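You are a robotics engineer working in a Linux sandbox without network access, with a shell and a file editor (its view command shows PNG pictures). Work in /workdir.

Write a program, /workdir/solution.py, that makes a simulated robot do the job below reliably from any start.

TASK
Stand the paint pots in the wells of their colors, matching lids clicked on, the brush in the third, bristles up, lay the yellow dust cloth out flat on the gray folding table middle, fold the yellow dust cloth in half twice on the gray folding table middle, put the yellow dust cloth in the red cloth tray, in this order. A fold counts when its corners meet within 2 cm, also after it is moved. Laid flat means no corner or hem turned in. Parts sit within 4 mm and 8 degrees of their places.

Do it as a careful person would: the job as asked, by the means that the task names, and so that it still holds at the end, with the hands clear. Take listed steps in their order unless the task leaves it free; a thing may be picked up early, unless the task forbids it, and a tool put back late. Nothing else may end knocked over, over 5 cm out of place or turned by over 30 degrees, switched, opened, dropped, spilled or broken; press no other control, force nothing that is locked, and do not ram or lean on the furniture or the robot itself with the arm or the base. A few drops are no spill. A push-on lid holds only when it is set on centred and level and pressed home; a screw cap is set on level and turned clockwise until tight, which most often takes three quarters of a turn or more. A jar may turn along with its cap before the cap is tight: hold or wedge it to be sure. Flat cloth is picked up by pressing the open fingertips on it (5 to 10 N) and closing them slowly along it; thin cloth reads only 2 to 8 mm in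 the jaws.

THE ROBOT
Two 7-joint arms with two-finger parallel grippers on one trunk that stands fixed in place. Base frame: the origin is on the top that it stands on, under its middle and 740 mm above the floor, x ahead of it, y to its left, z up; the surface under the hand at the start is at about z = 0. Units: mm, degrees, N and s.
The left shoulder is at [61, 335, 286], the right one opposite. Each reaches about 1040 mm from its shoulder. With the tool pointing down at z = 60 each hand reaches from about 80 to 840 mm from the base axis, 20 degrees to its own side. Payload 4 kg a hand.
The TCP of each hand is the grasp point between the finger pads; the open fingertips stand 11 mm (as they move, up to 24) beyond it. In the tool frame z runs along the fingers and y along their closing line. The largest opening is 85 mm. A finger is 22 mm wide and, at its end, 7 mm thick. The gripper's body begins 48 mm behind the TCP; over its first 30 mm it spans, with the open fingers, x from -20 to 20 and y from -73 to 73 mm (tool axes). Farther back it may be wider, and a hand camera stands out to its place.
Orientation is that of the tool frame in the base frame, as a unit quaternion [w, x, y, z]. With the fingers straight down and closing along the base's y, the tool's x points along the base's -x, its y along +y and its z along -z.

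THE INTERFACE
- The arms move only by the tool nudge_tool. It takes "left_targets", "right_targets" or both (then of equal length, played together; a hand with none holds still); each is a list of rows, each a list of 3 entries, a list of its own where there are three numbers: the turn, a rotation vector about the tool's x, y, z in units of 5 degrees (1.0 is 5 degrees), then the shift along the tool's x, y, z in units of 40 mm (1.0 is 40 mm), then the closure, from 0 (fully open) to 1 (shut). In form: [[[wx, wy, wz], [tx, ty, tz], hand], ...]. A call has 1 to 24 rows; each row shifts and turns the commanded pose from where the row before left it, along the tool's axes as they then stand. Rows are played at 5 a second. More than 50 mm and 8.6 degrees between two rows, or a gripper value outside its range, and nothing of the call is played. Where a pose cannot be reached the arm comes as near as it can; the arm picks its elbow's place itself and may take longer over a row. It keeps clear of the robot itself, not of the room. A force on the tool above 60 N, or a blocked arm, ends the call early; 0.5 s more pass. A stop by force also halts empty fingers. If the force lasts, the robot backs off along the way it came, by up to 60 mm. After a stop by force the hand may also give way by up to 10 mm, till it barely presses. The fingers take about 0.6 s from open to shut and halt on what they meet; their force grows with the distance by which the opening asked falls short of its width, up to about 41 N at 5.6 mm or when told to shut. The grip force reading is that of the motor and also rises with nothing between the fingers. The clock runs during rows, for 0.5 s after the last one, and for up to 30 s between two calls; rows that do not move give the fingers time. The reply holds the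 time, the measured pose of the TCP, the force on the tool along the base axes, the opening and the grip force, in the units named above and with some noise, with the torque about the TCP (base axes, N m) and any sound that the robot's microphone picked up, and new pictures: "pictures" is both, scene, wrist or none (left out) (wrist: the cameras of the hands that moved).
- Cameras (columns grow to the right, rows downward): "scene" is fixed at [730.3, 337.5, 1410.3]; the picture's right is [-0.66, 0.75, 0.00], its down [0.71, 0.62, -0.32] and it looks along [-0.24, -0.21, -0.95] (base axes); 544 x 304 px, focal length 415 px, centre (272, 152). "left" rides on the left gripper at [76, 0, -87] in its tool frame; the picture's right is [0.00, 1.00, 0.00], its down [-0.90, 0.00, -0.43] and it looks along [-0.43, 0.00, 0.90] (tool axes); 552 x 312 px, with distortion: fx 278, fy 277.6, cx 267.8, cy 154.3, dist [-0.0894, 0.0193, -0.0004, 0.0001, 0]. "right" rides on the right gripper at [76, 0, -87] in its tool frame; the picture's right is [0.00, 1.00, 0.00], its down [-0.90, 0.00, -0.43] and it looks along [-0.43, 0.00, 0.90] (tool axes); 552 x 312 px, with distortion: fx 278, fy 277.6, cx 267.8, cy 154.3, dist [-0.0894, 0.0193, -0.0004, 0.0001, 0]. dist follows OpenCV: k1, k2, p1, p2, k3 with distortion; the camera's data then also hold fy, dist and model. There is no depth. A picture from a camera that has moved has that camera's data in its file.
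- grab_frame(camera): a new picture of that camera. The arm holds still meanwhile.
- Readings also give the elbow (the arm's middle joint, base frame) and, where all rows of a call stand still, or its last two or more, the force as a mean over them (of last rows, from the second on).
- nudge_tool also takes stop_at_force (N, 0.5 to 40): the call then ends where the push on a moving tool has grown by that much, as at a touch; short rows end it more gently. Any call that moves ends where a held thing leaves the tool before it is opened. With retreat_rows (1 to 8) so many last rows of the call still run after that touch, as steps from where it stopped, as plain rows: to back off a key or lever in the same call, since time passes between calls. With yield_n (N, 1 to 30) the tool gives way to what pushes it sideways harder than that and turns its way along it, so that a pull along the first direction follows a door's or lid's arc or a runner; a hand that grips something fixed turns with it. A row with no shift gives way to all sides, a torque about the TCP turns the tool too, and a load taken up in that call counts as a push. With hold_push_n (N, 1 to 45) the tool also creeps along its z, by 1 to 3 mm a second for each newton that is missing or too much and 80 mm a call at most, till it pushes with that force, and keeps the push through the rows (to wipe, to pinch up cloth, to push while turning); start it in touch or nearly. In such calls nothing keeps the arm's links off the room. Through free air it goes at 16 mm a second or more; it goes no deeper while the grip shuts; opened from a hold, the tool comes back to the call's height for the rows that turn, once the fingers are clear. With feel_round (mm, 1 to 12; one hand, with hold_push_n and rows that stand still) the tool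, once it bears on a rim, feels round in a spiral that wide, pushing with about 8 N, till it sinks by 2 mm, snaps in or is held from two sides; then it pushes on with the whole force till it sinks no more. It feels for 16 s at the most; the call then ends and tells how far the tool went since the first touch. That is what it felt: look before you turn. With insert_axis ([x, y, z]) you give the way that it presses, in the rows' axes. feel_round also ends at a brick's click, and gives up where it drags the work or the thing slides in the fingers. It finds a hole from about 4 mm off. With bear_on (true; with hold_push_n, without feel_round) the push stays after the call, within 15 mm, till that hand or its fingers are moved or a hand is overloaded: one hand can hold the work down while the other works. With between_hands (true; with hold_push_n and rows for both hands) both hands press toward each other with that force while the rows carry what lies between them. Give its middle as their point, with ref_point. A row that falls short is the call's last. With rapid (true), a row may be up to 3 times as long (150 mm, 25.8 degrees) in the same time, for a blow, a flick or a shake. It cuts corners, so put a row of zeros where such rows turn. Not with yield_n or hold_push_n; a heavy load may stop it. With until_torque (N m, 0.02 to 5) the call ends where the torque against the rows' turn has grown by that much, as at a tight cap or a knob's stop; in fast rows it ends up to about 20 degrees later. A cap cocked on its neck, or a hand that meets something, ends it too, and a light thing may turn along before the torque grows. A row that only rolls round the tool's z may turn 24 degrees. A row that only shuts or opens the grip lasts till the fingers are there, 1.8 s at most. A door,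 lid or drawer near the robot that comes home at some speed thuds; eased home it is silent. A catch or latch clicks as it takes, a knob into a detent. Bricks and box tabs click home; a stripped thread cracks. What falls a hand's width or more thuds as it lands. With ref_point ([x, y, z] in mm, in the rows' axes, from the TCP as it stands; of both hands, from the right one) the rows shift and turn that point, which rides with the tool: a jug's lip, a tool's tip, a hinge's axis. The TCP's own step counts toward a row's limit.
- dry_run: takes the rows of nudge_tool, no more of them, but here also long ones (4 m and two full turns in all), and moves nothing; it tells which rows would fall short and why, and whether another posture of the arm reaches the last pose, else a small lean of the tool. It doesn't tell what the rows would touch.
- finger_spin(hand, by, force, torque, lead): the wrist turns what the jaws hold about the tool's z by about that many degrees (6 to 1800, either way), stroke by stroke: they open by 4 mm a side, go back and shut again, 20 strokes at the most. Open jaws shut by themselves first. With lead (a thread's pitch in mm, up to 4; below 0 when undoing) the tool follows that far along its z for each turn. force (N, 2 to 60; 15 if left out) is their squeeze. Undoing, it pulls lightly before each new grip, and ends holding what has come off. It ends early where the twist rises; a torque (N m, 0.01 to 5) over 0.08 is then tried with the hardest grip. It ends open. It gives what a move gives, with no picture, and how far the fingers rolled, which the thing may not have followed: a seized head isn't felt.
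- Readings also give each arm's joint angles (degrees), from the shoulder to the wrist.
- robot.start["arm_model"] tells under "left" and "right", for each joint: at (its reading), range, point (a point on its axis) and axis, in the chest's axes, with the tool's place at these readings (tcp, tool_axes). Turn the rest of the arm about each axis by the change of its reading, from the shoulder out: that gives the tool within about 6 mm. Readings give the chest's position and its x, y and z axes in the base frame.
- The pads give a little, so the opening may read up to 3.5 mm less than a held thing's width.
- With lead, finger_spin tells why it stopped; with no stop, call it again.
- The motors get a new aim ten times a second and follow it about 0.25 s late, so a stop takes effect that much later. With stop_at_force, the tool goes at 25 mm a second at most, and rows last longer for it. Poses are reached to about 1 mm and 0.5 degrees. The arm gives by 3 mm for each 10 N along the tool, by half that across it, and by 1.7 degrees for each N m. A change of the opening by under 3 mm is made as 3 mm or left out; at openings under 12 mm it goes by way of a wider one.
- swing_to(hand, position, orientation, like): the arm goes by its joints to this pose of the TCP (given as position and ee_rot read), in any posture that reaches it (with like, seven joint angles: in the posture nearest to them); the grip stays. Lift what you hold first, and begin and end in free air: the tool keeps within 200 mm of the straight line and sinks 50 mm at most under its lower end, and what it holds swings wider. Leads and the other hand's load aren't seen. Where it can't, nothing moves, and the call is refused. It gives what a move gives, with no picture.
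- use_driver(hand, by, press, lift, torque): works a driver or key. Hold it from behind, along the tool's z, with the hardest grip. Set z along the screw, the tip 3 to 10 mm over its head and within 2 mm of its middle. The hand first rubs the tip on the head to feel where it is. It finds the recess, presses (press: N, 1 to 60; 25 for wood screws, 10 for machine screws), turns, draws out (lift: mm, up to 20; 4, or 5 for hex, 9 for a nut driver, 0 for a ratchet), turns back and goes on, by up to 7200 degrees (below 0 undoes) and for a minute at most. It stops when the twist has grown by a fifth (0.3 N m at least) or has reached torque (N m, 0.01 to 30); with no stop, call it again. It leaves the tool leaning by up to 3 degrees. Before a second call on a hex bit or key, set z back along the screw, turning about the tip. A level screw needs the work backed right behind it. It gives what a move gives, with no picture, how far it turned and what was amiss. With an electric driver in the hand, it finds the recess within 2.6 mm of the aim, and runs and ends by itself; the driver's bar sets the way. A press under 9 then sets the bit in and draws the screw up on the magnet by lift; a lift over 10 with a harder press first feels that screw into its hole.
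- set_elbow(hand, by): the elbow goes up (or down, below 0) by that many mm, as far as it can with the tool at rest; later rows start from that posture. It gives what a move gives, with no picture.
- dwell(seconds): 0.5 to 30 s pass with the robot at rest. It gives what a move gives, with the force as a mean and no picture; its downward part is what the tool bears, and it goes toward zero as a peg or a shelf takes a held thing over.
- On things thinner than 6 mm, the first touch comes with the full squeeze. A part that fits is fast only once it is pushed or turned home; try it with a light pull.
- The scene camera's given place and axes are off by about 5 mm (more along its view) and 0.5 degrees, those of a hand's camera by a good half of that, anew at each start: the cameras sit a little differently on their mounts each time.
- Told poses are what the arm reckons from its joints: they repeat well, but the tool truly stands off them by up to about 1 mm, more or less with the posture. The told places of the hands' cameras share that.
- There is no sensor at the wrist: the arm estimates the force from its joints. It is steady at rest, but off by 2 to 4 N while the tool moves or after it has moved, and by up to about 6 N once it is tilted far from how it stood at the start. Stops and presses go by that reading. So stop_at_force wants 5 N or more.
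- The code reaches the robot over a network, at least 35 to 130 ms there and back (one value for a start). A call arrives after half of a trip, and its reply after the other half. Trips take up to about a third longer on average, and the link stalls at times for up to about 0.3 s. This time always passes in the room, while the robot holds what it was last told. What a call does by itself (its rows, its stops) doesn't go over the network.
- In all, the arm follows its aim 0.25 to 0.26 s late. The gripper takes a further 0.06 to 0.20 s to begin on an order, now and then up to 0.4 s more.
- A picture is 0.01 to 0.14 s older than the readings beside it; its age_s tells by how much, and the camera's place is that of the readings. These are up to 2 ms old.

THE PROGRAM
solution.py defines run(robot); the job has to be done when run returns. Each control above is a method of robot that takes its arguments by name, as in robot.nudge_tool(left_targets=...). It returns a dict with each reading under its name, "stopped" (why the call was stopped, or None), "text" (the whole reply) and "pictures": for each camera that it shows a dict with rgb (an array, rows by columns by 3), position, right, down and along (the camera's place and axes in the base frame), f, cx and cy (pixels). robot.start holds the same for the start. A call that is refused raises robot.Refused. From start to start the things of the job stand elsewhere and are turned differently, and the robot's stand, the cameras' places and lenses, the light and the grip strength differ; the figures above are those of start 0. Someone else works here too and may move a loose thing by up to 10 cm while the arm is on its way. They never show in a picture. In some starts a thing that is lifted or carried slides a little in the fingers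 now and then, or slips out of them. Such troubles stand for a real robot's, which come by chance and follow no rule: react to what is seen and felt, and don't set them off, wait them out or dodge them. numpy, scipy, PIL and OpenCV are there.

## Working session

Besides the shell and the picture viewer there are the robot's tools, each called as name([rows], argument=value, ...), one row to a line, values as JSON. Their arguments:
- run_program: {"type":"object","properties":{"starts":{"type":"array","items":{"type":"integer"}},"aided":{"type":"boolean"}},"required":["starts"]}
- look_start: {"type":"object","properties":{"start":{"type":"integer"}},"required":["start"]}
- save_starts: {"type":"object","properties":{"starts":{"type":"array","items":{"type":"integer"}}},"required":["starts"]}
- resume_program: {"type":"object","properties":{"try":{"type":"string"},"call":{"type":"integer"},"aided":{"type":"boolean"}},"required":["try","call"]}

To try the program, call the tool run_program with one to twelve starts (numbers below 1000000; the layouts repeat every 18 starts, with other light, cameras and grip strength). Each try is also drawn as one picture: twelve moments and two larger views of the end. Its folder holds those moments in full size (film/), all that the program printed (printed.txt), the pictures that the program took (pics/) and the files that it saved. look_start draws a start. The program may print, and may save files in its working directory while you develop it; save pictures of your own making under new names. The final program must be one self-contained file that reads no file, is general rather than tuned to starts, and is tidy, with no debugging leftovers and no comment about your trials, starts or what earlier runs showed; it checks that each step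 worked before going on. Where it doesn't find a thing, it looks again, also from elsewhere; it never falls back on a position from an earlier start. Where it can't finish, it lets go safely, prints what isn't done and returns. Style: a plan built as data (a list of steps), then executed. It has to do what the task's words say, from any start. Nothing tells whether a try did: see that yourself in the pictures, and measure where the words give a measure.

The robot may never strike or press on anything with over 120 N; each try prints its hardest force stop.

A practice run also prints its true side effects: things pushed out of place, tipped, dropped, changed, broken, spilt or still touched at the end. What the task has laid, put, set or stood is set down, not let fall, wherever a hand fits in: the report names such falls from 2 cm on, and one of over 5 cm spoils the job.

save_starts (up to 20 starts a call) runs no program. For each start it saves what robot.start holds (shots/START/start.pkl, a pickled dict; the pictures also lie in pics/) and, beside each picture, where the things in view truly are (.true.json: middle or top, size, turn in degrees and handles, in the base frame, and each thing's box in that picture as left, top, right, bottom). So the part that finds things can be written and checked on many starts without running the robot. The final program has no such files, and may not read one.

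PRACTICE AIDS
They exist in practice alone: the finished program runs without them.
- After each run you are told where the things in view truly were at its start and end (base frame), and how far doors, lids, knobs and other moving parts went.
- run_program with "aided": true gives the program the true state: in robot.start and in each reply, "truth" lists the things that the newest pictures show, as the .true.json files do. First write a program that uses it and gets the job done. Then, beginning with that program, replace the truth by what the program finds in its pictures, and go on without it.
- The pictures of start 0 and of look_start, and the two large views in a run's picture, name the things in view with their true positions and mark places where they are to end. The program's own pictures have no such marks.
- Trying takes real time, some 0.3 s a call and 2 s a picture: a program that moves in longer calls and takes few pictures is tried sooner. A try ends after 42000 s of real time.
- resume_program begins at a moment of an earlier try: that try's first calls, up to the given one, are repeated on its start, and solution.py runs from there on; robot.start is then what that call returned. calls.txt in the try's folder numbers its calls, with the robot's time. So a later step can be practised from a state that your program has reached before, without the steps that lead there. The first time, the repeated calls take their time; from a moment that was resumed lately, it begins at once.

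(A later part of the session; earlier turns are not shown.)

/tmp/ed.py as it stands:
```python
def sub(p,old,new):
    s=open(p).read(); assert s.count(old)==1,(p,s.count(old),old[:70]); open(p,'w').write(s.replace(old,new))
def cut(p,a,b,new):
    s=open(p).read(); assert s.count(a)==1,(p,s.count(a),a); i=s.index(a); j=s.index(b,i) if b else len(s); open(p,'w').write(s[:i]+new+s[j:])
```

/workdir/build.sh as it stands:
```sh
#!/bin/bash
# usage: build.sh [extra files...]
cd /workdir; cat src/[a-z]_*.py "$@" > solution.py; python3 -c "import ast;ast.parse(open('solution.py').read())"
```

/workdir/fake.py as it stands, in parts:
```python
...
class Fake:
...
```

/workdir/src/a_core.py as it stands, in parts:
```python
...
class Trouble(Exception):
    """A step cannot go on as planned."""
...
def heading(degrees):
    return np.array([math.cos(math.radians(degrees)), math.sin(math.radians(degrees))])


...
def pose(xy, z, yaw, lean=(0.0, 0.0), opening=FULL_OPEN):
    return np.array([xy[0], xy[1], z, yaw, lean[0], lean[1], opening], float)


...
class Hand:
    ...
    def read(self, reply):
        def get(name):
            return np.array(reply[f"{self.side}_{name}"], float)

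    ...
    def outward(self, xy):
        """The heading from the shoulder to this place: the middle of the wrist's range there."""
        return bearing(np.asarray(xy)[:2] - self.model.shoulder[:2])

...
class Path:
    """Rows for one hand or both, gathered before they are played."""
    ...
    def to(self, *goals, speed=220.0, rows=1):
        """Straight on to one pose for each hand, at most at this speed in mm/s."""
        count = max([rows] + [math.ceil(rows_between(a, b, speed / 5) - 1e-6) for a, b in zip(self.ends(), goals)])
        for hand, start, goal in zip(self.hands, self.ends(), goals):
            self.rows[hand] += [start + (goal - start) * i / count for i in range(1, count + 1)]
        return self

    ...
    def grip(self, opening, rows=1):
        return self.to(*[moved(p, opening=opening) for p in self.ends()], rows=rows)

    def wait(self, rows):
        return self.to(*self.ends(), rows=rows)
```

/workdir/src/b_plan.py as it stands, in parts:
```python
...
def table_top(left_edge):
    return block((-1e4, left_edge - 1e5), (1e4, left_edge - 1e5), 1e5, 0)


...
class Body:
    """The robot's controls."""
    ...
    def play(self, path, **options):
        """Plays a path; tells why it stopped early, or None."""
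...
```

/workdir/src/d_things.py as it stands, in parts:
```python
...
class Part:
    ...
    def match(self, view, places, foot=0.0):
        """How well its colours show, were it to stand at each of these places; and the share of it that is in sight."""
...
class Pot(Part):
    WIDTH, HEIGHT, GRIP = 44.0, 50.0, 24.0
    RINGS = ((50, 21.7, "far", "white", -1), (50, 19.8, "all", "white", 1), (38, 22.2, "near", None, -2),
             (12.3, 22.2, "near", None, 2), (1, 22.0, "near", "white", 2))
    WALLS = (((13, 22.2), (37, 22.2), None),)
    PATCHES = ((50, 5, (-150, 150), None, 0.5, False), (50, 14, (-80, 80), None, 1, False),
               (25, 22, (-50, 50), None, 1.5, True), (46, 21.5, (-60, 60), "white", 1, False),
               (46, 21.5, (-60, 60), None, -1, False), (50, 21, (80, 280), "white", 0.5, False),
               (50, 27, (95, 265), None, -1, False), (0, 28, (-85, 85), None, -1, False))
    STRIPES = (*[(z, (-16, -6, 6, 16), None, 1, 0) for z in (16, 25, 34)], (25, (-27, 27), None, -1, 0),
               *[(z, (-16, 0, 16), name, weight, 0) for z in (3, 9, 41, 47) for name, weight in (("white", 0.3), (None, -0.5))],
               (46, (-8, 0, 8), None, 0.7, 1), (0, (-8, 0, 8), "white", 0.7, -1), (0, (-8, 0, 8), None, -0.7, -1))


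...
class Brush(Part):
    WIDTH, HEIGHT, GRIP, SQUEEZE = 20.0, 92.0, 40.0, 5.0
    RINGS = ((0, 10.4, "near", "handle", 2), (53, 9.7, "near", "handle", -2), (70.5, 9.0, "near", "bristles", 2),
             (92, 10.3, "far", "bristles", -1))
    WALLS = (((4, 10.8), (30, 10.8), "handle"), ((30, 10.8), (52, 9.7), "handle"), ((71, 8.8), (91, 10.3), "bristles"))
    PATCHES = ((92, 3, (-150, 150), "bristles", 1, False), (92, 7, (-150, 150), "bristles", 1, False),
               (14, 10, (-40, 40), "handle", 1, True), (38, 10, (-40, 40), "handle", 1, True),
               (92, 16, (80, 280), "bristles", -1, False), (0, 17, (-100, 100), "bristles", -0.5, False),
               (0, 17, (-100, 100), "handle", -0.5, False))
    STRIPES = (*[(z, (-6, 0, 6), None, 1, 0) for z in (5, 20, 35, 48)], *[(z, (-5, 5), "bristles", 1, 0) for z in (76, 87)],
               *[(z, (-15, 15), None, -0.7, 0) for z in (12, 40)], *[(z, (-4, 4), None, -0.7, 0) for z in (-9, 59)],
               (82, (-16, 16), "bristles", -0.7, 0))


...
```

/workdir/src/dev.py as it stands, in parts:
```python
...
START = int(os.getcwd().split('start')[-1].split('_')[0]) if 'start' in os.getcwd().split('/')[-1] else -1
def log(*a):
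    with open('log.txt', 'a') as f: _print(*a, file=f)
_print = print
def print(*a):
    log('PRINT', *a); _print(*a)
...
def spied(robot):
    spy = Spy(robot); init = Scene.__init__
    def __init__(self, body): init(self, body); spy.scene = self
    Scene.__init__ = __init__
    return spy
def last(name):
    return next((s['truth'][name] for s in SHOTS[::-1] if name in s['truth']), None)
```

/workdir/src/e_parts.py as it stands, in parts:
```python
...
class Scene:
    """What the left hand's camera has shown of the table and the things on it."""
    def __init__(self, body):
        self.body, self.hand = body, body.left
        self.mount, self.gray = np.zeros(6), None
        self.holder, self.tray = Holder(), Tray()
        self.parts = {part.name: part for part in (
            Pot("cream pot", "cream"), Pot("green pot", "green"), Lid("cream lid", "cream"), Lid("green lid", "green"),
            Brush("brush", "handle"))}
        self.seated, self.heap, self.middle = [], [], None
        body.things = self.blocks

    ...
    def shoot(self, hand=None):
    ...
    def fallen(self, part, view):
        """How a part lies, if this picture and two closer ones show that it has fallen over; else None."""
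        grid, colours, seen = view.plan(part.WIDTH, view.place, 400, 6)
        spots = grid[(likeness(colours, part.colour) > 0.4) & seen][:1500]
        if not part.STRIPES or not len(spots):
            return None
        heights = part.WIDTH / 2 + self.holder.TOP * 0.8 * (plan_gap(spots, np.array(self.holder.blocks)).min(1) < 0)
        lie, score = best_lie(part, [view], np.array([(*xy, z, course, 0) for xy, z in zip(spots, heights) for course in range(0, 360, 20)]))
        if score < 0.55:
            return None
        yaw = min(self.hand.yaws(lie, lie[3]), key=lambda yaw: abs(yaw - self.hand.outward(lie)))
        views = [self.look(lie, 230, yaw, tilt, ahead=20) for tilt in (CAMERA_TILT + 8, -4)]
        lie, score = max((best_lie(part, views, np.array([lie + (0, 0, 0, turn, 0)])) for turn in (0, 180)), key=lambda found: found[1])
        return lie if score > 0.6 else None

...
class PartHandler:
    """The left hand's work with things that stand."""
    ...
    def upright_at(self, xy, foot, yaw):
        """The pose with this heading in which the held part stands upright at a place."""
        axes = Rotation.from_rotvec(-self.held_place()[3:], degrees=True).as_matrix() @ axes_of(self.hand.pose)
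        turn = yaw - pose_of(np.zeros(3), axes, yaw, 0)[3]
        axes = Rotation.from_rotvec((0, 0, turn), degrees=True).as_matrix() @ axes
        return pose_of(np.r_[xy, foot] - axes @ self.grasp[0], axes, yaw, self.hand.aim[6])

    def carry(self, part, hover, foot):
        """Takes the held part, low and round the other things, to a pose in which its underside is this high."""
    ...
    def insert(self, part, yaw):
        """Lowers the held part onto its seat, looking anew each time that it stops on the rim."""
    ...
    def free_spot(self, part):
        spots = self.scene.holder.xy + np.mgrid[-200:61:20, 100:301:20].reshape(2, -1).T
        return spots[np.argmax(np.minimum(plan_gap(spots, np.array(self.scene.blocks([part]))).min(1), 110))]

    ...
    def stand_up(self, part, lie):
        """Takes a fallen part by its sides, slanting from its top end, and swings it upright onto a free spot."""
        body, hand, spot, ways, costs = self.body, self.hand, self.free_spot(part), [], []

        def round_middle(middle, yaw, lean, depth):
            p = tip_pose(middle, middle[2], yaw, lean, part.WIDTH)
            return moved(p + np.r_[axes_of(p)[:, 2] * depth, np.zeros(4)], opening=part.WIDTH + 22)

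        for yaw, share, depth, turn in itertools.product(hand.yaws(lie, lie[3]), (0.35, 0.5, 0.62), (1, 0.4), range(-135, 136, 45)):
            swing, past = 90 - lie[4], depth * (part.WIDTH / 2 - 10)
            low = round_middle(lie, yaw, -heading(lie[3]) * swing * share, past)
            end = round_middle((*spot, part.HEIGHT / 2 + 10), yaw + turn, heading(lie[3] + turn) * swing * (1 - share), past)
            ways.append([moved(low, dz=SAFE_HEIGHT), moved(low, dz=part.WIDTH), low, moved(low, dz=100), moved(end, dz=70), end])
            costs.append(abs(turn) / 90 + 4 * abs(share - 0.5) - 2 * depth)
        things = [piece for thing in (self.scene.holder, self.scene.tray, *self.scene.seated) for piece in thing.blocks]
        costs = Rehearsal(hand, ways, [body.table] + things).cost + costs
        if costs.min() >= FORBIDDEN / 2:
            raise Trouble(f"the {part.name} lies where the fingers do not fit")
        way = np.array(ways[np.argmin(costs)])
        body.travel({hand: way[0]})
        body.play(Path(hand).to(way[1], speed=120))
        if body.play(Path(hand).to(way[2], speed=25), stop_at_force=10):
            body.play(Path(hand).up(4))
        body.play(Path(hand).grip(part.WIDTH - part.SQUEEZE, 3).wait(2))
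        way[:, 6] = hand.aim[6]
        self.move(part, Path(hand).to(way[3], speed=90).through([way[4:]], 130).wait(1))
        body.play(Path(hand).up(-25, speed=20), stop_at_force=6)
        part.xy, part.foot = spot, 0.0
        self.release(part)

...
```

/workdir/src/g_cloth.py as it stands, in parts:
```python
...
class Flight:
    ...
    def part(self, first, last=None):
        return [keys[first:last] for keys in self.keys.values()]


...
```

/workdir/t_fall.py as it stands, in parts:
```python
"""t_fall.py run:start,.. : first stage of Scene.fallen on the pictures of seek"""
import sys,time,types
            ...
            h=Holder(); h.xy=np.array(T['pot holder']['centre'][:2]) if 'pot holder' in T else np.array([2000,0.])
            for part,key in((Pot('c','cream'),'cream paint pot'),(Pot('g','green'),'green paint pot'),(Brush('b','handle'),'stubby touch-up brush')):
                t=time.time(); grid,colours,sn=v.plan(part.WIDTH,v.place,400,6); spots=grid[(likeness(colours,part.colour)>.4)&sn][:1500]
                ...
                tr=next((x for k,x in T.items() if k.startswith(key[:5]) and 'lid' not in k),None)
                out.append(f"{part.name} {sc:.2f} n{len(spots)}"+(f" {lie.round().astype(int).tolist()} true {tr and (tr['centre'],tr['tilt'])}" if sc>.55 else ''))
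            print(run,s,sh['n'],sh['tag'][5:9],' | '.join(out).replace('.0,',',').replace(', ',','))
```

```bash
cd /workdir; python3 - <<'EOF'
import sys; sys.path.insert(0,'/tmp')
from ed import *
d='src/d_things.py'; e='src/e_parts.py'
sub(d,'(25, (-27, 27), None, -1, 0),','(25, (-28, 28), None, -2, 0),')
sub(d,'for z in (3, 9, 41, 47) for name, weight in (("white", 0.3), (None, -0.5))]','for z in (3, 8, 42, 47) for name, weight in (("white", 0.3), (None, -1))]')
sub(d,'(z, (-15, 15), None, -0.7, 0) for z in (12, 40)], *[(z, (-4, 4), None, -0.7, 0)','(z, (-15, 15), None, -1.5, 0) for z in (12, 40)], *[(z, (-4, 4), None, -1, 0)')
sub(d,'(82, (-16, 16), "bristles", -0.7, 0)','(82, (-16, 16), "bristles", -1.5, 0)')
s=open('t_fall.py').read().replace('''out.append(f"{part.name} {sc:.2f} n{len(spots)}"''','''up=part.match(v,lie[:2]+np.mgrid[-40:41:4,-40:41:4].reshape(2,-1).T,0)[0].max(); out.append(f"{part.name} {sc:.2f} up{up:.2f}"''').replace("if sc>.55","if sc>max(.55,up)")
open('t_fall.py','w').write(s)
EOF
python3 t_fall.py 026:72 027:91
```

```text
026 72 0 surv c 0.69 up0.73 | g 0.69 up0.69 | b 0.62 up0.94
026 72 1 surv c 0.62 up0.76 | g 0.68 up0.85 | b 0.42 up0.50
026 72 2 surv c 0.73 up0.42 [661,152,33,263,10] true ([584,293,25.0],0) | g 0.29 up0.37 | b 0.49 up0.89
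026 72 10 seek c 0.65 up0.79 | g 0.70 up0.88 | b 0.58 up0.37 [752,4,10,262,0] true ([456,111,46.0],0)
026 72 19 seek c 0.66 up0.47 [652,172,45,288,-32] true ([661,126,30.0],0) | g 0.64 up0.74 | b 0.48 up0.90
026 72 39 seek c 0.54 up0.51 | g 0.38 up0.37 | b 0.35 up0.25
026 72 40 seek c 0.52 up0.49 | g 0.46 up0.49 | b 0.84 up0.34 [408,-24,10,15,0] true ([410,-22,10.0],92)
026 72 41 seek c 0.54 up0.35 | g 0.72 up0.53 [600,107,35,154,-7] true ([594,125,30.0],0) | b 0.46 up0.38
027 91 0 surv c 0.71 up0.75 | g 0.74 up0.75 | b 0.61 up0.88
027 91 1 surv c 0.67 up0.70 | g 0.69 up0.75 | b 0.44 up0.50
027 91 2 surv c 0.69 up0.62 [421,207,22,54,0] true ([561,241,25.0],0) | g 0.67 up0.94 | b 0.51 up0.90
027 91 12 seek c 0.80 up0.64 [593,129,27,267,20] true ([593,127,35.0],65) | g 0.54 up0.97 | b 0.51 up0.31
027 91 13 seek c 0.83 up0.54 [592,126,39,84,-34] true ([593,127,35.0],65) | g 0.71 up0.75 | b 0.61 up0.88
027 91 14 seek c 0.60 up0.36 [654,179,28,264,-27] true ([593,127,35.0],65) | g 0.70 up0.77 | b 0.45 up0.50
027 91 15 seek c 0.65 up0.58 [413,209,22,55,0] true ([593,127,35.0],65) | g 0.69 up0.95 | b 0.55 up0.94
027 91 16 seek c 0.53 up0.52 | g 0.62 up0.87 | b 0.49 up0.24
```

```bash
cd /workdir; python3 - <<'EOF'
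import sys; sys.path.insert(0,'/tmp')
from ed import *
e='src/e_parts.py'
sub(e,"        if score < 0.55:\n            return None","        if score < 0.75:\n            return None")
sub(e,"return lie if score > 0.6 else None","return lie if score > 0.68 else None")
EOF
cat > src/x14.py <<'EOF'
LIST = [110, 111, 112, 113, 114, 115, 116, 117, 118, 119, 121, 122]
CAP = 330
_insert, _fallen, _best, DONE = PartHandler.insert, Scene.fallen, best_lie, []
def true_of(part):
    t = last({'cream pot': 'cream paint pot', 'green pot': 'green paint pot', 'brush': 'stubby touch-up brush'}.get(part.name, ''))
    return t and (t['centre'], t['tilt'], t['yaw'])
def best_lie(part, views, lies):
    r = _best(part, views, lies); log('EV lie', part.name, len(views), r[0].round(), round(r[1], 2), true_of(part)); return r
def toppling(self, part, yaw):
    V = LIST.index(START) if START in LIST else 0
    if part.name in DONE or part.name not in ('brush', ('cream pot', 'green pot', 'cream pot')[V % 3]): return _insert(self, part, yaw)
    DONE.append(part.name); hand = self.hand
    well = V % 3 == 2 and part.name != 'brush'
    spot = self.scene.holder.well('green') + heading(V * 100) * 15 if well else self.free_spot(part)
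    yaw = hand.outward(spot) + (-70, 0, 70, 35)[V // 3]; foot = 42 if well else 14
    self.carry(part, self.upright_at(spot, foot, yaw), foot)
    p = hand.aim.copy(); p[4:6] = heading(yaw) * (25 if well or part.name == 'brush' else 58)
    self.body.play(Path(hand).to(p).wait(1).grip(85, 2).wait(2)); self.grasp = None
    part.xy, part.foot = hand.pose[:2], 0.0
    raise Trouble('TOPPLED')
PartHandler.insert = toppling
_stand = PartHandler.stand_up
def _stood(self, part, lie):
    _stand(self, part, lie); self.scene.shoot(); log('EV stood', part.name, round(self.body.reply['clock']), true_of(part))
PartHandler.stand_up = _stood
_make = make_plan
make_plan = lambda scene: _make(scene)[:6]
def run(robot):
    try: _run(spied(robot))
    except Cap: log('EV CAP'); _print('CAP')
    except Exception: log('CRASH', traceback.format_exc()); _print('CRASH')
EOF
./build.sh src/dev.py src/x14.py; python3 - <<'EOF'
import re
s=open('/workdir/src/dev.py').read()
print('class Cap' in s, '_run' in s)
EOF
grep -n "class Cap" -B1 -A6 src/dev*.py | head -20
```

```text
False False
src/dev2.py:1:class Cap(BaseException): pass
src/dev2.py-2-_run, _take = run, Body.take
src/dev2.py-3-def _capped(self, reply):
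src/dev2.py-4-    r = _take(self, reply)
src/dev2.py-5-    if reply['clock'] > CAP: raise Cap()
src/dev2.py-6-    return r
src/dev2.py-7-Body.take = _capped
```

```bash
cd /workdir; (head -7 src/dev2.py; cat src/x14.py) > /tmp/x && mv /tmp/x src/x14.py; ./build.sh src/dev.py src/x14.py; python3 - <<'EOF'
# offline check of stand_up on the kinematic stand-in
import lib,numpy as np,time
from fake import Fake
M={}; exec(''.join(open(f).read() for f in sorted(__import__('glob').glob('src/[a-z]_*.py'))),M); globals().update({k:v for k,v in M.items() if k[0]!='_'})
for n in (2,5,7):
  for name,xy,z,rise in(('brush',(480,280),10,0),('cream pot',(480,280),22,0),('cream pot',None,35,25)):
    out=[]
    for course in range(0,360,45):
        r=Fake(n,M); b=Body(r); sc=Scene(b); T=r.T; hc=np.array(T['pot holder']['centre'][:2]); sc.middle=hc-(400,34); b.table=table_top(sc.middle[1]+450)
        sc.holder.xy=hc; sc.tray.xy=np.array(T['red cloth tray']['centre'][:2]); sc.tray.yaw=T['red cloth tray']['yaw']
        P=PartHandler(sc); t=time.time(); p=sc.parts[name]
        try: P.stand_up(p,np.array([*(xy or sc.holder.well('green')),z,course,rise],float)); out.append(f"{r.r['clock']:.0f}s")
        except Trouble as e: out.append(str(e)[-12:])
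    print(n,name,z,p.xy,out,round(time.time()-t,1))
EOF
```

```text
2 brush 10 [350.   250.96] [' the fingers', ' the fingers', ' the fingers', ' the fingers', 's do not fit', ' the fingers', ' the fingers', ' the fingers'] 0.2
2 cream pot 22 [350.   240.89] [' the fingers', ' the fingers', ' the fingers', ' the fingers', 's do not fit', ' the fingers', ' the fingers', ' the fingers'] 0.2
2 cream pot 35 [350.  245.4] [' the fingers', ' the fingers', ' the fingers', ' the fingers', ' the fingers', ' the fingers', ' the fingers', ' the fingers'] 0.4
5 brush 10 [450.   200.96] [' the fingers', ' the fingers', ' the fingers', ' the fingers', 's do not fit', ' the fingers', ' the fingers', ' the fingers'] 0.3
5 cream pot 22 [450.   190.89] [' the fingers', ' the fingers', ' the fingers', ' the fingers', 's do not fit', ' the fingers', ' the fingers', ' the fingers'] 0.2
5 cream pot 35 None ['s do not fit', ' the fingers', ' the fingers', ' the fingers', ' the fingers', ' the fingers', ' the fingers', 's do not fit'] 0.1
7 brush 10 [400.   300.96] [' the fingers', ' the fingers', ' the fingers', ' the fingers', 's do not fit', ' the fingers', ' the fingers', ' the fingers'] 0.7
7 cream pot 22 [400.   290.89] [' the fingers', ' the fingers', ' the fingers', ' the fingers', 's do not fit', ' the fingers', ' the fingers', ' the fingers'] 0.3
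7 cream pot 35 [400.  295.4] [' the fingers', ' the fingers', ' the fingers', ' the fingers', ' the fingers', ' the fingers', ' the fingers', ' the fingers'] 0.3
```

```bash
cd /workdir; sed -i 's/(0.35, 0.5, 0.62), (1, 0.4), range(-135, 136, 45))/(0.22, 0.35, 0.5, 0.62), (1, 0.4), range(-135, 136, 45))/' src/e_parts.py; ./build.sh src/dev.py src/x14.py; python3 - <<'EOF'
import lib,numpy as np,time
from fake import Fake
M={}; exec(''.join(open(f).read() for f in sorted(__import__('glob').glob('src/[a-z]_*.py'))),M); globals().update({k:v for k,v in M.items() if k[0]!='_'})
for n in (2,5,7):
  for name,xy,z,rise in(('brush',(480,280),10,0),('cream pot',(480,280),22,0),('cream pot',None,35,25)):
    out=[]
    for course in range(0,360,45):
        r=Fake(n,M); b=Body(r); sc=Scene(b); T=r.T; hc=np.array(T['pot holder']['centre'][:2]); sc.middle=hc-(400,34); b.table=table_top(sc.middle[1]+450)
        sc.holder.xy=hc; sc.tray.xy=np.array(T['red cloth tray']['centre'][:2]); sc.tray.yaw=T['red cloth tray']['yaw']
        P=PartHandler(sc); t=time.time(); p=sc.parts[name]; p.SQUEEZE=0
        try: P.stand_up(p,np.array([*(xy or sc.holder.well('green')),z,course,rise],float)); out.append(f"{r.r['clock']:.0f}s")
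        except Trouble as e: out.append(str(e)[-12:])
    print(n,name,z,p.xy,out,round(time.time()-t,1))
EOF
```

```text
2 brush 10 [350. 234.] ['21s', '26s', '25s', '21s', 's do not fit', '19s', '19s', '19s'] 0.8
2 cream pot 22 [350. 234.] ['22s', '27s', '25s', '17s', 's do not fit', '20s', '20s', '20s'] 0.7
2 cream pot 35 [350. 234.] ['24s', '26s', '25s', '24s', '20s', '19s', '25s', '24s'] 0.5
5 brush 10 [450. 184.] ['21s', '26s', '25s', '21s', 's do not fit', '19s', '21s', '19s'] 0.4
5 cream pot 22 [450. 184.] ['22s', '27s', '25s', '18s', 's do not fit', '25s', '22s', '20s'] 0.4
5 cream pot 35 None ['s do not fit', '26s', '18s', '24s', '20s', '19s', '25s', 's do not fit'] 0.2
7 brush 10 [400. 284.] ['21s', '26s', '25s', '17s', 's do not fit', '19s', '21s', '22s'] 0.6
7 cream pot 22 [400. 284.] ['22s', '27s', '25s', '17s', 's do not fit', '20s', '22s', '22s'] 0.6
7 cream pot 35 [400. 284.] ['22s', '26s', '25s', '24s', '20s', '19s', '25s', '22s'] 0.5
```

run_program(starts=[110,111,112,113,114,115,116,117,118,119,121,122], aided=true)

```text
start 110: the program ran to its end; ended at 332 s after 228 calls; force stops 0; side effects: touch lid0 is still touched; picture: runs/029_start110/film.png
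truly, at the start (base frame, mm): cream paint pot middle [397.0, 222.0, 25.0], turned -90.0 degrees; green paint pot middle [470.0, 255.0, 25.0], turned -31.0 degrees; stubby touch-up brush middle [395.0, 141.0, 46.0], turned -159.0 degrees; cream pot lid middle [440.0, 340.0, 7.0], turned 50.0 degrees; green pot lid middle [337.0, 314.0, 7.0], turned 76.0 degrees; yellow dust cloth middle [203.0, 98.0, 17.0], its own corners [[250.0, 155.0, 1.0], [116.0, 188.0, 1.0], [115.0, 32.0, 1.0], [340.0, 14.0, 15.0]], 36% lying open; gray folding table middle top [150.0, 100.0, 0.0], turned -180.0 degrees; red cloth tray inside top [497.0, -89.0, 4.0], turned -153.0 degrees; red cloth tray middle [497.0, -89.0, 15.0], turned -153.0 degrees; pot holder middle [550.0, 134.0, 11.0], turned -180.0 degrees
truly, at the end (base frame, mm): cream paint pot middle [610.0, 125.0, 30.0], turned -64.0 degrees; green paint pot middle [545.0, 127.0, 30.0], turned -35.0 degrees; stubby touch-up brush middle [395.0, 141.0, 46.0], turned -159.0 degrees; cream pot lid middle [409.0, 435.0, 36.0], turned 63.0 degrees; green pot lid middle [337.0, 314.0, 7.0], turned 76.0 degrees; yellow dust cloth middle [203.0, 98.0, 17.0], its own corners [[250.0, 155.0, 1.0], [116.0, 188.0, 1.0], [115.0, 32.0, 1.0], [340.0, 14.0, 15.0]], 36% lying open; gray folding table middle top [150.0, 100.0, 0.0], turned -180.0 degrees; red cloth tray inside top [497.0, -89.0, 4.0], turned -153.0 degrees; shop rag middle [424.0, -552.0, 143.0], its own corners [[321.0, -485.0, 143.0], [327.0, -623.0, 143.0], [523.0, -615.0, 143.0], [517.0, -478.0, 145.0]], 100% lying open; pot holder middle [550.0, 134.0, 11.0], turned 180.0 degrees; red cloth tray middle [497.0, -89.0, 15.0], turned -153.0 degrees; hot glue gun middle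 [234.0, -674.0, 162.0], turned 90.0 degrees
cream pot: TOPPLED
cream pot: the cream pot is not where it was
cream lid: the cream lid does not go into its place
cream lid: the cream lid does not go into its place
cream lid: the cream lid does not go into its place
CAP

start 111: the program ran to its end; ended at 300 s after 197 calls; force stops 1, the hardest at 67 N; side effects: none; picture: runs/029_start111/film.png
truly, at the start (base frame, mm): cream paint pot middle [507.0, 161.0, 25.0], turned -177.0 degrees; green paint pot middle [485.0, 370.0, 25.0], turned 168.0 degrees; stubby touch-up brush middle [471.0, 43.0, 46.0], turned 165.0 degrees; cream pot lid middle [535.0, 293.0, 7.0], turned 157.0 degrees; green pot lid middle [651.0, 368.0, 7.0], turned 125.0 degrees; yellow dust cloth middle [299.0, -15.0, 22.0], its own corners [[340.0, 36.0, 1.0], [207.0, 53.0, 1.0], [223.0, -98.0, 2.0], [419.0, -72.0, 36.0]], 32% lying open; gray folding table middle top [250.0, 50.0, 0.0], turned -180.0 degrees; red cloth tray inside top [528.0, -96.0, 4.0], turned 177.0 degrees; red cloth tray middle [528.0, -96.0, 15.0], turned 177.0 degrees; pot holder middle [650.0, 84.0, 11.0], turned -180.0 degrees
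truly, at the end (base frame, mm): cream paint pot middle [712.0, 75.0, 30.0], turned -174.0 degrees; stubby touch-up brush middle [585.0, 75.0, 51.0], turned 107.0 degrees; cream pot lid middle [712.0, 75.0, 54.0], turned 162.0 degrees; green pot lid middle [644.0, 76.0, 54.0], turned 122.0 degrees; yellow dust cloth middle [299.0, -15.0, 22.0], its own corners [[340.0, 36.0, 1.0], [207.0, 53.0, 1.0], [223.0, -98.0, 2.0], [419.0, -72.0, 36.0]], 32% lying open; gray folding table middle top [250.0, 50.0, 0.0], turned -180.0 degrees; red cloth tray inside top [528.0, -96.0, 4.0], turned 177.0 degrees; pot holder middle [651.0, 84.0, 11.0], turned -180.0 degrees; red cloth tray middle [528.0, -96.0, 15.0], turned 177.0 degrees; shop rag middle [524.0, -602.0, 143.0], its own corners [[421.0, -535.0, 143.0], [427.0, -673.0, 143.0], [623.0, -665.0, 143.0], [617.0, -528.0, 145.0]], 100% lying open; hot glue gun middle [334.0, -724.0, 162.0], turned 90.0 degrees
green pot: TOPPLED
green pot: the green pot slipped from the fingers
brush: TOPPLED
all done

start 112: the program ran to its end; ended at 316 s after 218 calls; force stops 0; side effects: none; picture: runs/029_start112/film.png
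truly, at the start (base frame, mm): cream paint pot middle [623.0, 384.0, 25.0], turned 22.0 degrees; green paint pot middle [291.0, 362.0, 25.0], turned -105.0 degrees; stubby touch-up brush middle [427.0, 136.0, 46.0], turned 159.0 degrees; cream pot lid middle [462.0, 297.0, 7.0], turned -90.0 degrees; green pot lid middle [458.0, 447.0, 7.0], turned 153.0 degrees; yellow dust cloth middle [247.0, 175.0, 22.0], its own corners [[306.0, 220.0, 1.0], [190.0, 243.0, 1.0], [138.0, 98.0, 2.0], [353.0, 108.0, 1.0]], 31% lying open; gray folding table middle top [200.0, 150.0, 0.0], turned -180.0 degrees; red cloth tray inside top [605.0, 20.0, 4.0], turned 180.0 degrees; red cloth tray middle [605.0, 20.0, 15.0], turned 180.0 degrees; pot holder middle [600.0, 184.0, 11.0], turned -180.0 degrees
truly, at the end (base frame, mm): stubby touch-up brush middle [535.0, 176.0, 51.0], turned 71.0 degrees; cream pot lid middle [659.0, 175.0, 54.0], turned -85.0 degrees; green pot lid middle [595.0, 176.0, 54.0], turned 148.0 degrees; yellow dust cloth middle [247.0, 175.0, 22.0], its own corners [[306.0, 220.0, 1.0], [190.0, 243.0, 1.0], [138.0, 98.0, 2.0], [353.0, 108.0, 1.0]], 31% lying open; gray folding table middle top [200.0, 150.0, 0.0], turned -180.0 degrees; red cloth tray inside top [605.0, 20.0, 4.0], turned 180.0 degrees; pot holder middle [599.0, 184.0, 11.0], turned 180.0 degrees; shop rag middle [474.0, -502.0, 143.0], its own corners [[371.0, -435.0, 143.0], [377.0, -573.0, 143.0], [573.0, -565.0, 143.0], [567.0, -428.0, 145.0]], 100% lying open; red cloth tray middle [605.0, 20.0, 15.0], turned 180.0 degrees; hot glue gun middle [284.0, -624.0, 162.0], turned 90.0 degrees; glue gun cord middle [414.0, -704.0, 161.0]
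cream pot: TOPPLED
cream pot: the cream pot slipped from the fingers
cream pot: the cream pot slipped from the fingers
brush: TOPPLED
all done

start 113: the program ran to its end; ended at 311 s after 215 calls; force stops 0; side effects: none; picture: runs/029_start113/film.png
truly, at the start (base frame, mm): cream paint pot middle [645.0, 364.0, 25.0], turned 3.0 degrees; green paint pot middle [636.0, 174.0, 25.0], turned -71.0 degrees; stubby touch-up brush middle [504.0, 130.0, 46.0], turned -176.0 degrees; cream pot lid middle [628.0, 258.0, 7.0], turned -178.0 degrees; green pot lid middle [415.0, 322.0, 7.0], turned 129.0 degrees; yellow dust cloth middle [239.0, -48.0, 25.0], its own corners [[271.0, 24.0, 1.0], [135.0, -8.0, 1.0], [191.0, -119.0, 2.0], [361.0, -88.0, 1.0]], 26% lying open; gray folding table middle top [250.0, 50.0, 0.0], turned 180.0 degrees; red cloth tray inside top [621.0, -118.0, 4.0], turned -156.0 degrees; red cloth tray middle [621.0, -118.0, 15.0], turned -156.0 degrees; pot holder middle [650.0, 84.0, 11.0], turned 180.0 degrees
truly, at the end (base frame, mm): stubby touch-up brush middle [416.0, 197.0, 11.0], turned -55.0 degrees; cream pot lid middle [712.0, 75.0, 54.0], turned -171.0 degrees; green pot lid middle [646.0, 75.0, 54.0], turned 131.0 degrees; yellow dust cloth middle [239.0, -48.0, 25.0], its own corners [[271.0, 24.0, 1.0], [135.0, -8.0, 1.0], [191.0, -119.0, 2.0], [361.0, -88.0, 1.0]], 26% lying open; gray folding table middle top [250.0, 50.0, 0.0], turned 180.0 degrees; red cloth tray inside top [621.0, -118.0, 4.0], turned -156.0 degrees; shop rag middle [523.0, -602.0, 143.0], its own corners [[420.0, -535.0, 143.0], [426.0, -673.0, 143.0], [623.0, -665.0, 143.0], [617.0, -528.0, 145.0]], 100% lying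 open; pot holder middle [651.0, 84.0, 11.0], turned 180.0 degrees; glue gun trigger middle [317.0, -694.0, 162.0], slid to -0.0 (shut 0.0, open 12.0); hot glue gun middle [334.0, -724.0, 162.0], turned 90.0 degrees; red cloth tray middle [621.0, -118.0, 15.0], turned -156.0 degrees
truly, parts that move: glue gun trigger slides from 0 (shut) to 12 (open) mm: -0 at the start, -0 to -0 on the way, -0 at the end
cream pot: TOPPLED
brush: TOPPLED
brush: the brush lies where the fingers do not fit
brush: the brush lies where the fingers do not fit
brush: the brush lies where the fingers do not fit
brush: the brush lies where the fingers do not fit
stand the brush in the third well: all tries failed
not done: stand the brush in the third well

start 114: the program ran to its end; ended at 332 s after 219 calls; force stops 0; side effects: none; picture: runs/029_start114/film.png
truly, at the start (base frame, mm): cream paint pot middle [600.0, 293.0, 25.0], turned -132.0 degrees; green paint pot middle [470.0, 296.0, 25.0], turned -156.0 degrees; stubby touch-up brush middle [472.0, 199.0, 46.0], turned 178.0 degrees; cream pot lid middle [378.0, 454.0, 7.0], turned -75.0 degrees; green pot lid middle [579.0, 429.0, 7.0], turned 68.0 degrees; yellow dust cloth middle [236.0, 91.0, 21.0], its own corners [[252.0, 144.0, 1.0], [121.0, 141.0, 23.0], [195.0, -2.0, 9.0], [375.0, 55.0, 3.0]], 28% lying open; red cloth tray inside top [567.0, -36.0, 4.0], turned 168.0 degrees; red cloth tray middle [567.0, -36.0, 15.0], turned 168.0 degrees; pot holder middle [600.0, 184.0, 11.0], turned 180.0 degrees
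truly, at the end (base frame, mm): stubby touch-up brush middle [359.0, 291.0, 11.0], turned -77.0 degrees; cream pot lid middle [663.0, 175.0, 54.0], turned -81.0 degrees; green pot lid middle [595.0, 176.0, 54.0], turned 73.0 degrees; yellow dust cloth middle [236.0, 91.0, 21.0], its own corners [[252.0, 144.0, 1.0], [121.0, 141.0, 23.0], [195.0, -2.0, 9.0], [375.0, 55.0, 3.0]], 28% lying open; gray folding table middle top [200.0, 150.0, 0.0], turned 180.0 degrees; red cloth tray inside top [567.0, -36.0, 4.0], turned 168.0 degrees; shop rag middle [473.0, -502.0, 143.0], its own corners [[370.0, -435.0, 143.0], [376.0, -573.0, 143.0], [573.0, -565.0, 143.0], [567.0, -428.0, 145.0]], 100% lying open; pot holder middle [601.0, 184.0, 11.0], turned 180.0 degrees; glue gun trigger middle [267.0, -594.0, 162.0], slid to -0.0 (shut 0.0, open 12.0); hot glue gun middle [284.0, -624.0, 162.0], turned 90.0 degrees; red cloth tray middle [567.0, -36.0, 15.0], turned 168.0 degrees
truly, parts that move: glue gun trigger slides from 0 (shut) to 12 (open) mm: -0 at the start, -0 to -0 on the way, -0 at the end
green pot: TOPPLED
green pot: the green pot slipped from the fingers
green pot: the green pot slipped from the fingers
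green pot: the green pot slipped from the fingers
brush: TOPPLED
brush: the brush lies where the fingers do not fit
CAP

start 115: the program ran to its end; ended at 295 s after 200 calls; force stops 0; side effects: none; picture: runs/029_start115/film.png
truly, at the start (base frame, mm): cream paint pot middle [652.0, 415.0, 25.0], turned 2.0 degrees; green paint pot middle [452.0, 270.0, 25.0], turned -179.0 degrees; stubby touch-up brush middle [436.0, 136.0, 46.0], turned 163.0 degrees; cream pot lid middle [413.0, 355.0, 7.0], turned 25.0 degrees; green pot lid middle [469.0, 432.0, 7.0], turned -2.0 degrees; yellow dust cloth middle [262.0, 143.0, 20.0], its own corners [[302.0, 202.0, 1.0], [159.0, 209.0, 1.0], [229.0, 52.0, 12.0], [378.0, 88.0, 1.0]], 29% lying open; gray folding table middle top [200.0, 150.0, 0.0], turned 180.0 degrees; red cloth tray inside top [565.0, -28.0, 4.0], turned -157.0 degrees; red cloth tray middle [565.0, -28.0, 15.0], turned -157.0 degrees; pot holder middle [600.0, 184.0, 11.0], turned 180.0 degrees
truly, at the end (base frame, mm): stubby touch-up brush middle [359.0, 291.0, 11.0], turned 74.0 degrees; cream pot lid middle [661.0, 176.0, 54.0], turned 22.0 degrees; green pot lid middle [596.0, 175.0, 54.0], turned 0.0 degrees; yellow dust cloth middle [262.0, 143.0, 20.0], its own corners [[302.0, 202.0, 1.0], [159.0, 209.0, 1.0], [229.0, 52.0, 12.0], [378.0, 88.0, 1.0]], 29% lying open; gray folding table middle top [200.0, 150.0, 0.0], turned 180.0 degrees; red cloth tray inside top [565.0, -28.0, 4.0], turned -157.0 degrees; shop rag middle [473.0, -502.0, 143.0], its own corners [[370.0, -435.0, 143.0], [376.0, -573.0, 143.0], [573.0, -565.0, 143.0], [567.0, -428.0, 145.0]], 100% lying open; pot holder middle [601.0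, 183.0, 11.0], turned 180.0 degrees; hot glue gun middle [284.0, -624.0, 162.0], turned 90.0 degrees; red cloth tray middle [565.0, -28.0, 15.0], turned -157.0 degrees
cream pot: TOPPLED
brush: TOPPLED
brush: the brush lies where the fingers do not fit
brush: the brush lies where the fingers do not fit
brush: the brush lies where the fingers do not fit
brush: the brush lies where the fingers do not fit
stand the brush in the third well: all tries failed
not done: stand the brush in the third well

start 116: the program ran to its end; ended at 268 s after 187 calls; force stops 0; side effects: none; picture: runs/029_start116/film.png
truly, at the start (base frame, mm): cream paint pot middle [602.0, 406.0, 25.0], turned 43.0 degrees; green paint pot middle [686.0, 264.0, 25.0], turned -42.0 degrees; stubby touch-up brush middle [436.0, 147.0, 46.0], turned -157.0 degrees; cream pot lid middle [448.0, 277.0, 7.0], turned 145.0 degrees; green pot lid middle [472.0, 361.0, 7.0], turned 161.0 degrees; yellow dust cloth middle [192.0, 86.0, 21.0], its own corners [[229.0, 115.0, 1.0], [79.0, 139.0, 3.0], [118.0, 7.0, 2.0], [324.0, 45.0, 1.0]], 28% lying open; gray folding table middle top [200.0, 100.0, 0.0], turned 180.0 degrees; red cloth tray inside top [541.0, -72.0, 4.0], turned -170.0 degrees; red cloth tray middle [541.0, -72.0, 15.0], turned -170.0 degrees; pot holder middle [600.0, 134.0, 11.0], turned 180.0 degrees
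truly, at the end (base frame, mm): stubby touch-up brush middle [536.0, 126.0, 51.0], turned -124.0 degrees; cream pot lid middle [662.0, 126.0, 54.0], turned 139.0 degrees; green pot lid middle [596.0, 126.0, 54.0], turned 157.0 degrees; yellow dust cloth middle [192.0, 86.0, 21.0], its own corners [[229.0, 115.0, 1.0], [79.0, 139.0, 3.0], [118.0, 7.0, 2.0], [324.0, 45.0, 1.0]], 28% lying open; gray folding table middle top [200.0, 100.0, 0.0], turned 180.0 degrees; red cloth tray inside top [541.0, -72.0, 4.0], turned -170.0 degrees; pot holder middle [601.0, 134.0, 11.0], turned 180.0 degrees; shop rag middle [473.0, -552.0, 143.0], its own corners [[370.0, -485.0, 143.0], [376.0, -623.0, 143.0], [573.0, -615.0, 143.0], [567.0, -478.0, 145.0]], 100% lying open; red cloth tray middle [541.0, -72.0, 15.0], turned -170.0 degrees; glue gun trigger middle [267.0, -644.0, 162.0], slid to -0.0 (shut 0.0, open 12.0); hot glue gun middle [284.0, -674.0, 162.0], turned 90.0 degrees
truly, parts that move: glue gun trigger slides from 0 (shut) to 12 (open) mm: -0 at the start, -0 to -0 on the way, -0 at the end
cream pot: TOPPLED
brush: TOPPLED
all done

start 117: the program ran to its end; ended at 319 s after 233 calls; force stops 0; side effects: none; picture: runs/029_start117/film.png
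truly, at the start (base frame, mm): cream paint pot middle [346.0, 300.0, 25.0], turned 18.0 degrees; green paint pot middle [488.0, 218.0, 25.0], turned -117.0 degrees; stubby touch-up brush middle [405.0, 117.0, 46.0], turned -158.0 degrees; cream pot lid middle [540.0, 323.0, 7.0], turned -16.0 degrees; green pot lid middle [618.0, 198.0, 7.0], turned -72.0 degrees; yellow dust cloth middle [197.0, 23.0, 20.0], its own corners [[252.0, 67.0, 1.0], [127.0, 72.0, 1.0], [93.0, -15.0, 1.0], [295.0, -97.0, 1.0]], 32% lying open; gray folding table middle top [150.0, 50.0, 0.0], turned 180.0 degrees; red cloth tray inside top [550.0, -118.0, 4.0], turned 177.0 degrees; pot holder middle [550.0, 84.0, 11.0], turned 180.0 degrees; red cloth tray middle [550.0, -118.0, 15.0], turned 177.0 degrees
truly, at the end (base frame, mm): green paint pot middle [546.0, 75.0, 30.0], turned -95.0 degrees; stubby touch-up brush middle [431.0, -1.0, 11.0], turned 80.0 degrees; cream pot lid middle [612.0, 76.0, 54.0], turned -22.0 degrees; green pot lid middle [546.0, 75.0, 54.0], turned -74.0 degrees; yellow dust cloth middle [197.0, 23.0, 20.0], its own corners [[252.0, 67.0, 1.0], [127.0, 72.0, 1.0], [93.0, -15.0, 1.0], [295.0, -97.0, 1.0]], 32% lying open; gray folding table middle top [150.0, 50.0, 0.0], turned 180.0 degrees; pot holder middle [550.0, 84.0, 11.0], turned 180.0 degrees; red cloth tray middle [550.0, -118.0, 15.0], turned 177.0 degrees; shop rag middle [423.0, -602.0, 143.0], its own corners [[320.0, -535.0, 143.0], [326.0, -673.0, 143.0], [523.0, -665.0, 143.0], [517.0, -528.0, 145.0]], 100% lying open
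truly, parts that move: glue gun trigger slides from 0 (shut) to 12 (open) mm: -0 at the start, -0 to -0 on the way, -0 at the end
cream pot: the cream pot slipped from the fingers
green pot: TOPPLED
brush: TOPPLED
brush: the brush slipped from the fingers
brush: the brush lies where the fingers do not fit
brush: the brush lies where the fingers do not fit
brush: the brush lies where the fingers do not fit
stand the brush in the third well: all tries failed
not done: stand the brush in the third well

start 118: the program ran to its end; ended at 230 s after 164 calls; force stops 0; side effects: none; picture: runs/029_start118/film.png
truly, at the start (base frame, mm): cream paint pot middle [742.0, 256.0, 25.0], turned 121.0 degrees; green paint pot middle [640.0, 369.0, 25.0], turned 179.0 degrees; stubby touch-up brush middle [531.0, 38.0, 46.0], turned 158.0 degrees; cream pot lid middle [381.0, 368.0, 7.0], turned -70.0 degrees; green pot lid middle [498.0, 163.0, 7.0], turned -157.0 degrees; yellow dust cloth middle [259.0, 56.0, 22.0], its own corners [[262.0, 132.0, 1.0], [138.0, 107.0, 14.0], [199.0, -33.0, 1.0], [410.0, 22.0, 1.0]], 32% lying open; gray folding table middle top [250.0, 100.0, 0.0], turned -180.0 degrees; red cloth tray inside top [580.0, -134.0, 4.0], turned -176.0 degrees; red cloth tray middle [580.0, -134.0, 15.0], turned -176.0 degrees; pot holder middle [650.0, 134.0, 11.0], turned -180.0 degrees
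truly, at the end (base frame, mm): cream paint pot middle [713.0, 124.0, 30.0], turned 149.0 degrees; stubby touch-up brush middle [586.0, 125.0, 51.0], turned -159.0 degrees; cream pot lid middle [713.0, 124.0, 54.0], turned -76.0 degrees; green pot lid middle [644.0, 125.0, 54.0], turned -150.0 degrees; yellow dust cloth middle [259.0, 56.0, 22.0], its own corners [[262.0, 132.0, 1.0], [138.0, 107.0, 14.0], [199.0, -33.0, 1.0], [410.0, 22.0, 1.0]], 32% lying open; gray folding table middle top [250.0, 100.0, 0.0], turned -180.0 degrees; red cloth tray inside top [580.0, -134.0, 4.0], turned -176.0 degrees; pot holder middle [651.0, 134.0, 11.0], turned -180.0 degrees; shop rag middle [524.0, -552.0, 143.0], its own corners [[421.0, -485.0, 143.0], [427.0, -623.0, 143.0], [623.0, -615.0, 143.0], [617.0, -478.0, 145.0]], 100% lying open; red cloth tray middle [580.0, -134.0, 15.0], turned -176.0 degrees; glue gun trigger middle [317.0, -644.0, 162.0], slid to -0.0 (shut 0.0, open 12.0); hot glue gun middle [334.0, -674.0, 162.0], turned 90.0 degrees; glue gun cord middle [464.0, -754.0, 161.0]
truly, parts that move: glue gun trigger slides from 0 (shut) to 12 (open) mm: -0 at the start, -0 to -0 on the way, -0 at the end
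cream pot: TOPPLED
brush: TOPPLED
all done

start 119: the program ran to its end; ended at 317 s after 204 calls; force stops 0; side effects: none; picture: runs/029_start119/film.png
truly, at the start (base frame, mm): cream paint pot middle [648.0, 468.0, 25.0], turned 75.0 degrees; green paint pot middle [521.0, 474.0, 25.0], turned -144.0 degrees; stubby touch-up brush middle [526.0, 271.0, 46.0], turned -156.0 degrees; cream pot lid middle [650.0, 353.0, 7.0], turned -156.0 degrees; green pot lid middle [435.0, 459.0, 7.0], turned -165.0 degrees; yellow dust cloth middle [290.0, 200.0, 21.0], its own corners [[340.0, 246.0, 1.0], [241.0, 299.0, 1.0], [182.0, 134.0, 1.0], [395.0, 114.0, 1.0]], 33% lying open; gray folding table middle top [250.0, 150.0, 0.0], turned 180.0 degrees; red cloth tray inside top [530.0, -6.0, 4.0], turned 164.0 degrees; red cloth tray middle [530.0, -6.0, 15.0], turned 164.0 degrees; pot holder middle [650.0, 184.0, 11.0], turned 180.0 degrees
truly, at the end (base frame, mm): stubby touch-up brush middle [586.0, 175.0, 51.0], turned -57.0 degrees; cream pot lid middle [711.0, 176.0, 54.0], turned -158.0 degrees; green pot lid middle [647.0, 177.0, 54.0], turned -164.0 degrees; yellow dust cloth middle [290.0, 200.0, 21.0], its own corners [[340.0, 246.0, 1.0], [241.0, 299.0, 1.0], [182.0, 134.0, 1.0], [395.0, 114.0, 1.0]], 33% lying open; red cloth tray inside top [530.0, -6.0, 4.0], turned 164.0 degrees; pot holder middle [651.0, 184.0, 11.0], turned 180.0 degrees; shop rag middle [523.0, -502.0, 143.0], its own corners [[420.0, -435.0, 143.0], [426.0, -573.0, 143.0], [623.0, -565.0, 143.0], [617.0, -428.0, 145.0]], 100% lying open; red cloth tray middle [530.0, -6.0, 15.0], turned 164.0 degrees; glue gun trigger middle [317.0, -594.0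, 162.0], slid to -0.0 (shut 0.0, open 12.0); hot glue gun middle [334.0, -624.0, 162.0], turned 90.0 degrees
truly, parts that move: glue gun trigger slides from 0 (shut) to 12 (open) mm: -0 at the start, -0 to -0 on the way, -0 at the end
cream pot: TOPPLED
cream pot: the cream pot slipped from the fingers
brush: TOPPLED
all done

start 121: the program ran to its end; ended at 320 s after 202 calls; force stops 0; side effects: none; picture: runs/029_start121/film.png
truly, at the start (base frame, mm): cream paint pot middle [728.0, 247.0, 25.0], turned 1.0 degrees; green paint pot middle [496.0, 302.0, 25.0], turned 179.0 degrees; stubby touch-up brush middle [500.0, 67.0, 46.0], turned -161.0 degrees; cream pot lid middle [622.0, 193.0, 7.0], turned 5.0 degrees; green pot lid middle [481.0, 141.0, 7.0], turned 95.0 degrees; yellow dust cloth middle [178.0, 42.0, 18.0], its own corners [[233.0, 102.0, 1.0], [106.0, 147.0, 1.0], [87.0, -17.0, 2.0], [304.0, -47.0, 1.0]], 35% lying open; gray folding table middle top [250.0, 50.0, 0.0], turned 180.0 degrees; red cloth tray inside top [561.0, -166.0, 4.0], turned 172.0 degrees; red cloth tray middle [561.0, -166.0, 15.0], turned 172.0 degrees; pot holder middle [650.0, 84.0, 11.0], turned 180.0 degrees
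truly, at the end (base frame, mm): stubby touch-up brush middle [587.0, 75.0, 51.0], turned -44.0 degrees; cream pot lid middle [711.0, 76.0, 54.0], turned 4.0 degrees; green pot lid middle [647.0, 74.0, 54.0], turned 120.0 degrees; yellow dust cloth middle [178.0, 42.0, 18.0], its own corners [[233.0, 102.0, 1.0], [106.0, 147.0, 1.0], [87.0, -17.0, 2.0], [304.0, -47.0, 1.0]], 35% lying open; gray folding table middle top [250.0, 50.0, 0.0], turned 180.0 degrees; red cloth tray inside top [561.0, -166.0, 4.0], turned 172.0 degrees; pot holder middle [651.0, 83.0, 11.0], turned 180.0 degrees; red cloth tray middle [561.0, -166.0, 15.0], turned 172.0 degrees; shop rag middle [523.0, -602.0, 143.0], its own corners [[420.0, -535.0, 143.0], [426.0, -673.0, 143.0], [623.0, -665.0, 143.0], [617.0, -528.0, 145.0]], 100% lying open; hot glue gun middle [334.0, -724.0, 162.0], turned 90.0 degrees
green pot: TOPPLED
brush: TOPPLED
all done

start 122: the program ran to its end; ended at 332 s after 247 calls; force stops 0; side effects: none; picture: runs/029_start122/film.png
truly, at the start (base frame, mm): cream paint pot middle [520.0, 325.0, 25.0], turned 148.0 degrees; green paint pot middle [612.0, 319.0, 25.0], turned 138.0 degrees; stubby touch-up brush middle [430.0, 184.0, 46.0], turned -152.0 degrees; cream pot lid middle [524.0, 227.0, 7.0], turned -108.0 degrees; green pot lid middle [449.0, 115.0, 7.0], turned -173.0 degrees; yellow dust cloth middle [222.0, 102.0, 22.0], its own corners [[286.0, 145.0, 1.0], [184.0, 219.0, 14.0], [129.0, 52.0, 12.0], [291.0, -36.0, 1.0]], 29% lying open; red cloth tray inside top [529.0, -94.0, 4.0], turned 144.0 degrees; red cloth tray middle [529.0, -94.0, 15.0], turned 144.0 degrees; pot holder middle [600.0, 134.0, 11.0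], turned 180.0 degrees
truly, at the end (base frame, mm): cream paint pot middle [700.0, 129.0, 35.0], turned 125.0 degrees; green paint pot middle [450.0, 351.0, 22.0], turned 177.0 degrees; stubby touch-up brush middle [430.0, 184.0, 46.0], turned -152.0 degrees; cream pot lid middle [524.0, 227.0, 7.0], turned -108.0 degrees; green pot lid middle [449.0, 115.0, 7.0], turned -173.0 degrees; yellow dust cloth middle [222.0, 102.0, 22.0], its own corners [[286.0, 145.0, 1.0], [184.0, 219.0, 14.0], [129.0, 52.0, 12.0], [291.0, -36.0, 1.0]], 29% lying open; gray folding table middle top [200.0, 100.0, 0.0], turned 180.0 degrees; red cloth tray inside top [529.0, -94.0, 4.0], turned 144.0 degrees; shop rag middle [473.0, -552.0, 143.0], its own corners [[370.0, -485.0, 143.0], [376.0, -623.0, 143.0], [573.0, -615.0, 143.0], [567.0, -478.0, 145.0]], 100% lying open; glue gun trigger middle [267.0, -644.0, 162.0], slid to -0.0 (shut 0.0, open 12.0); pot holder middle [703.0, 136.0, 11.0], turned -176.0 degrees; hot glue gun middle [284.0, -674.0, 162.0], turned 90.0 degrees; red cloth tray middle [529.0, -94.0, 15.0], turned 144.0 degrees
truly, parts that move: glue gun trigger slides from 0 (shut) to 12 (open) mm: -0 at the start, -0 to -0 on the way, -0 at the end
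cream pot: TOPPLED
cream pot: the cream pot was not found
cream pot: the cream pot is not where it was
cream pot: the cream pot was not found
cream pot: the cream pot is not where it was
stand the cream pot in its well: all tries failed
green pot: the green pot does not go into its place
green pot: the green pot does not go into its place
green pot: the green pot is not where it was
CAP
```

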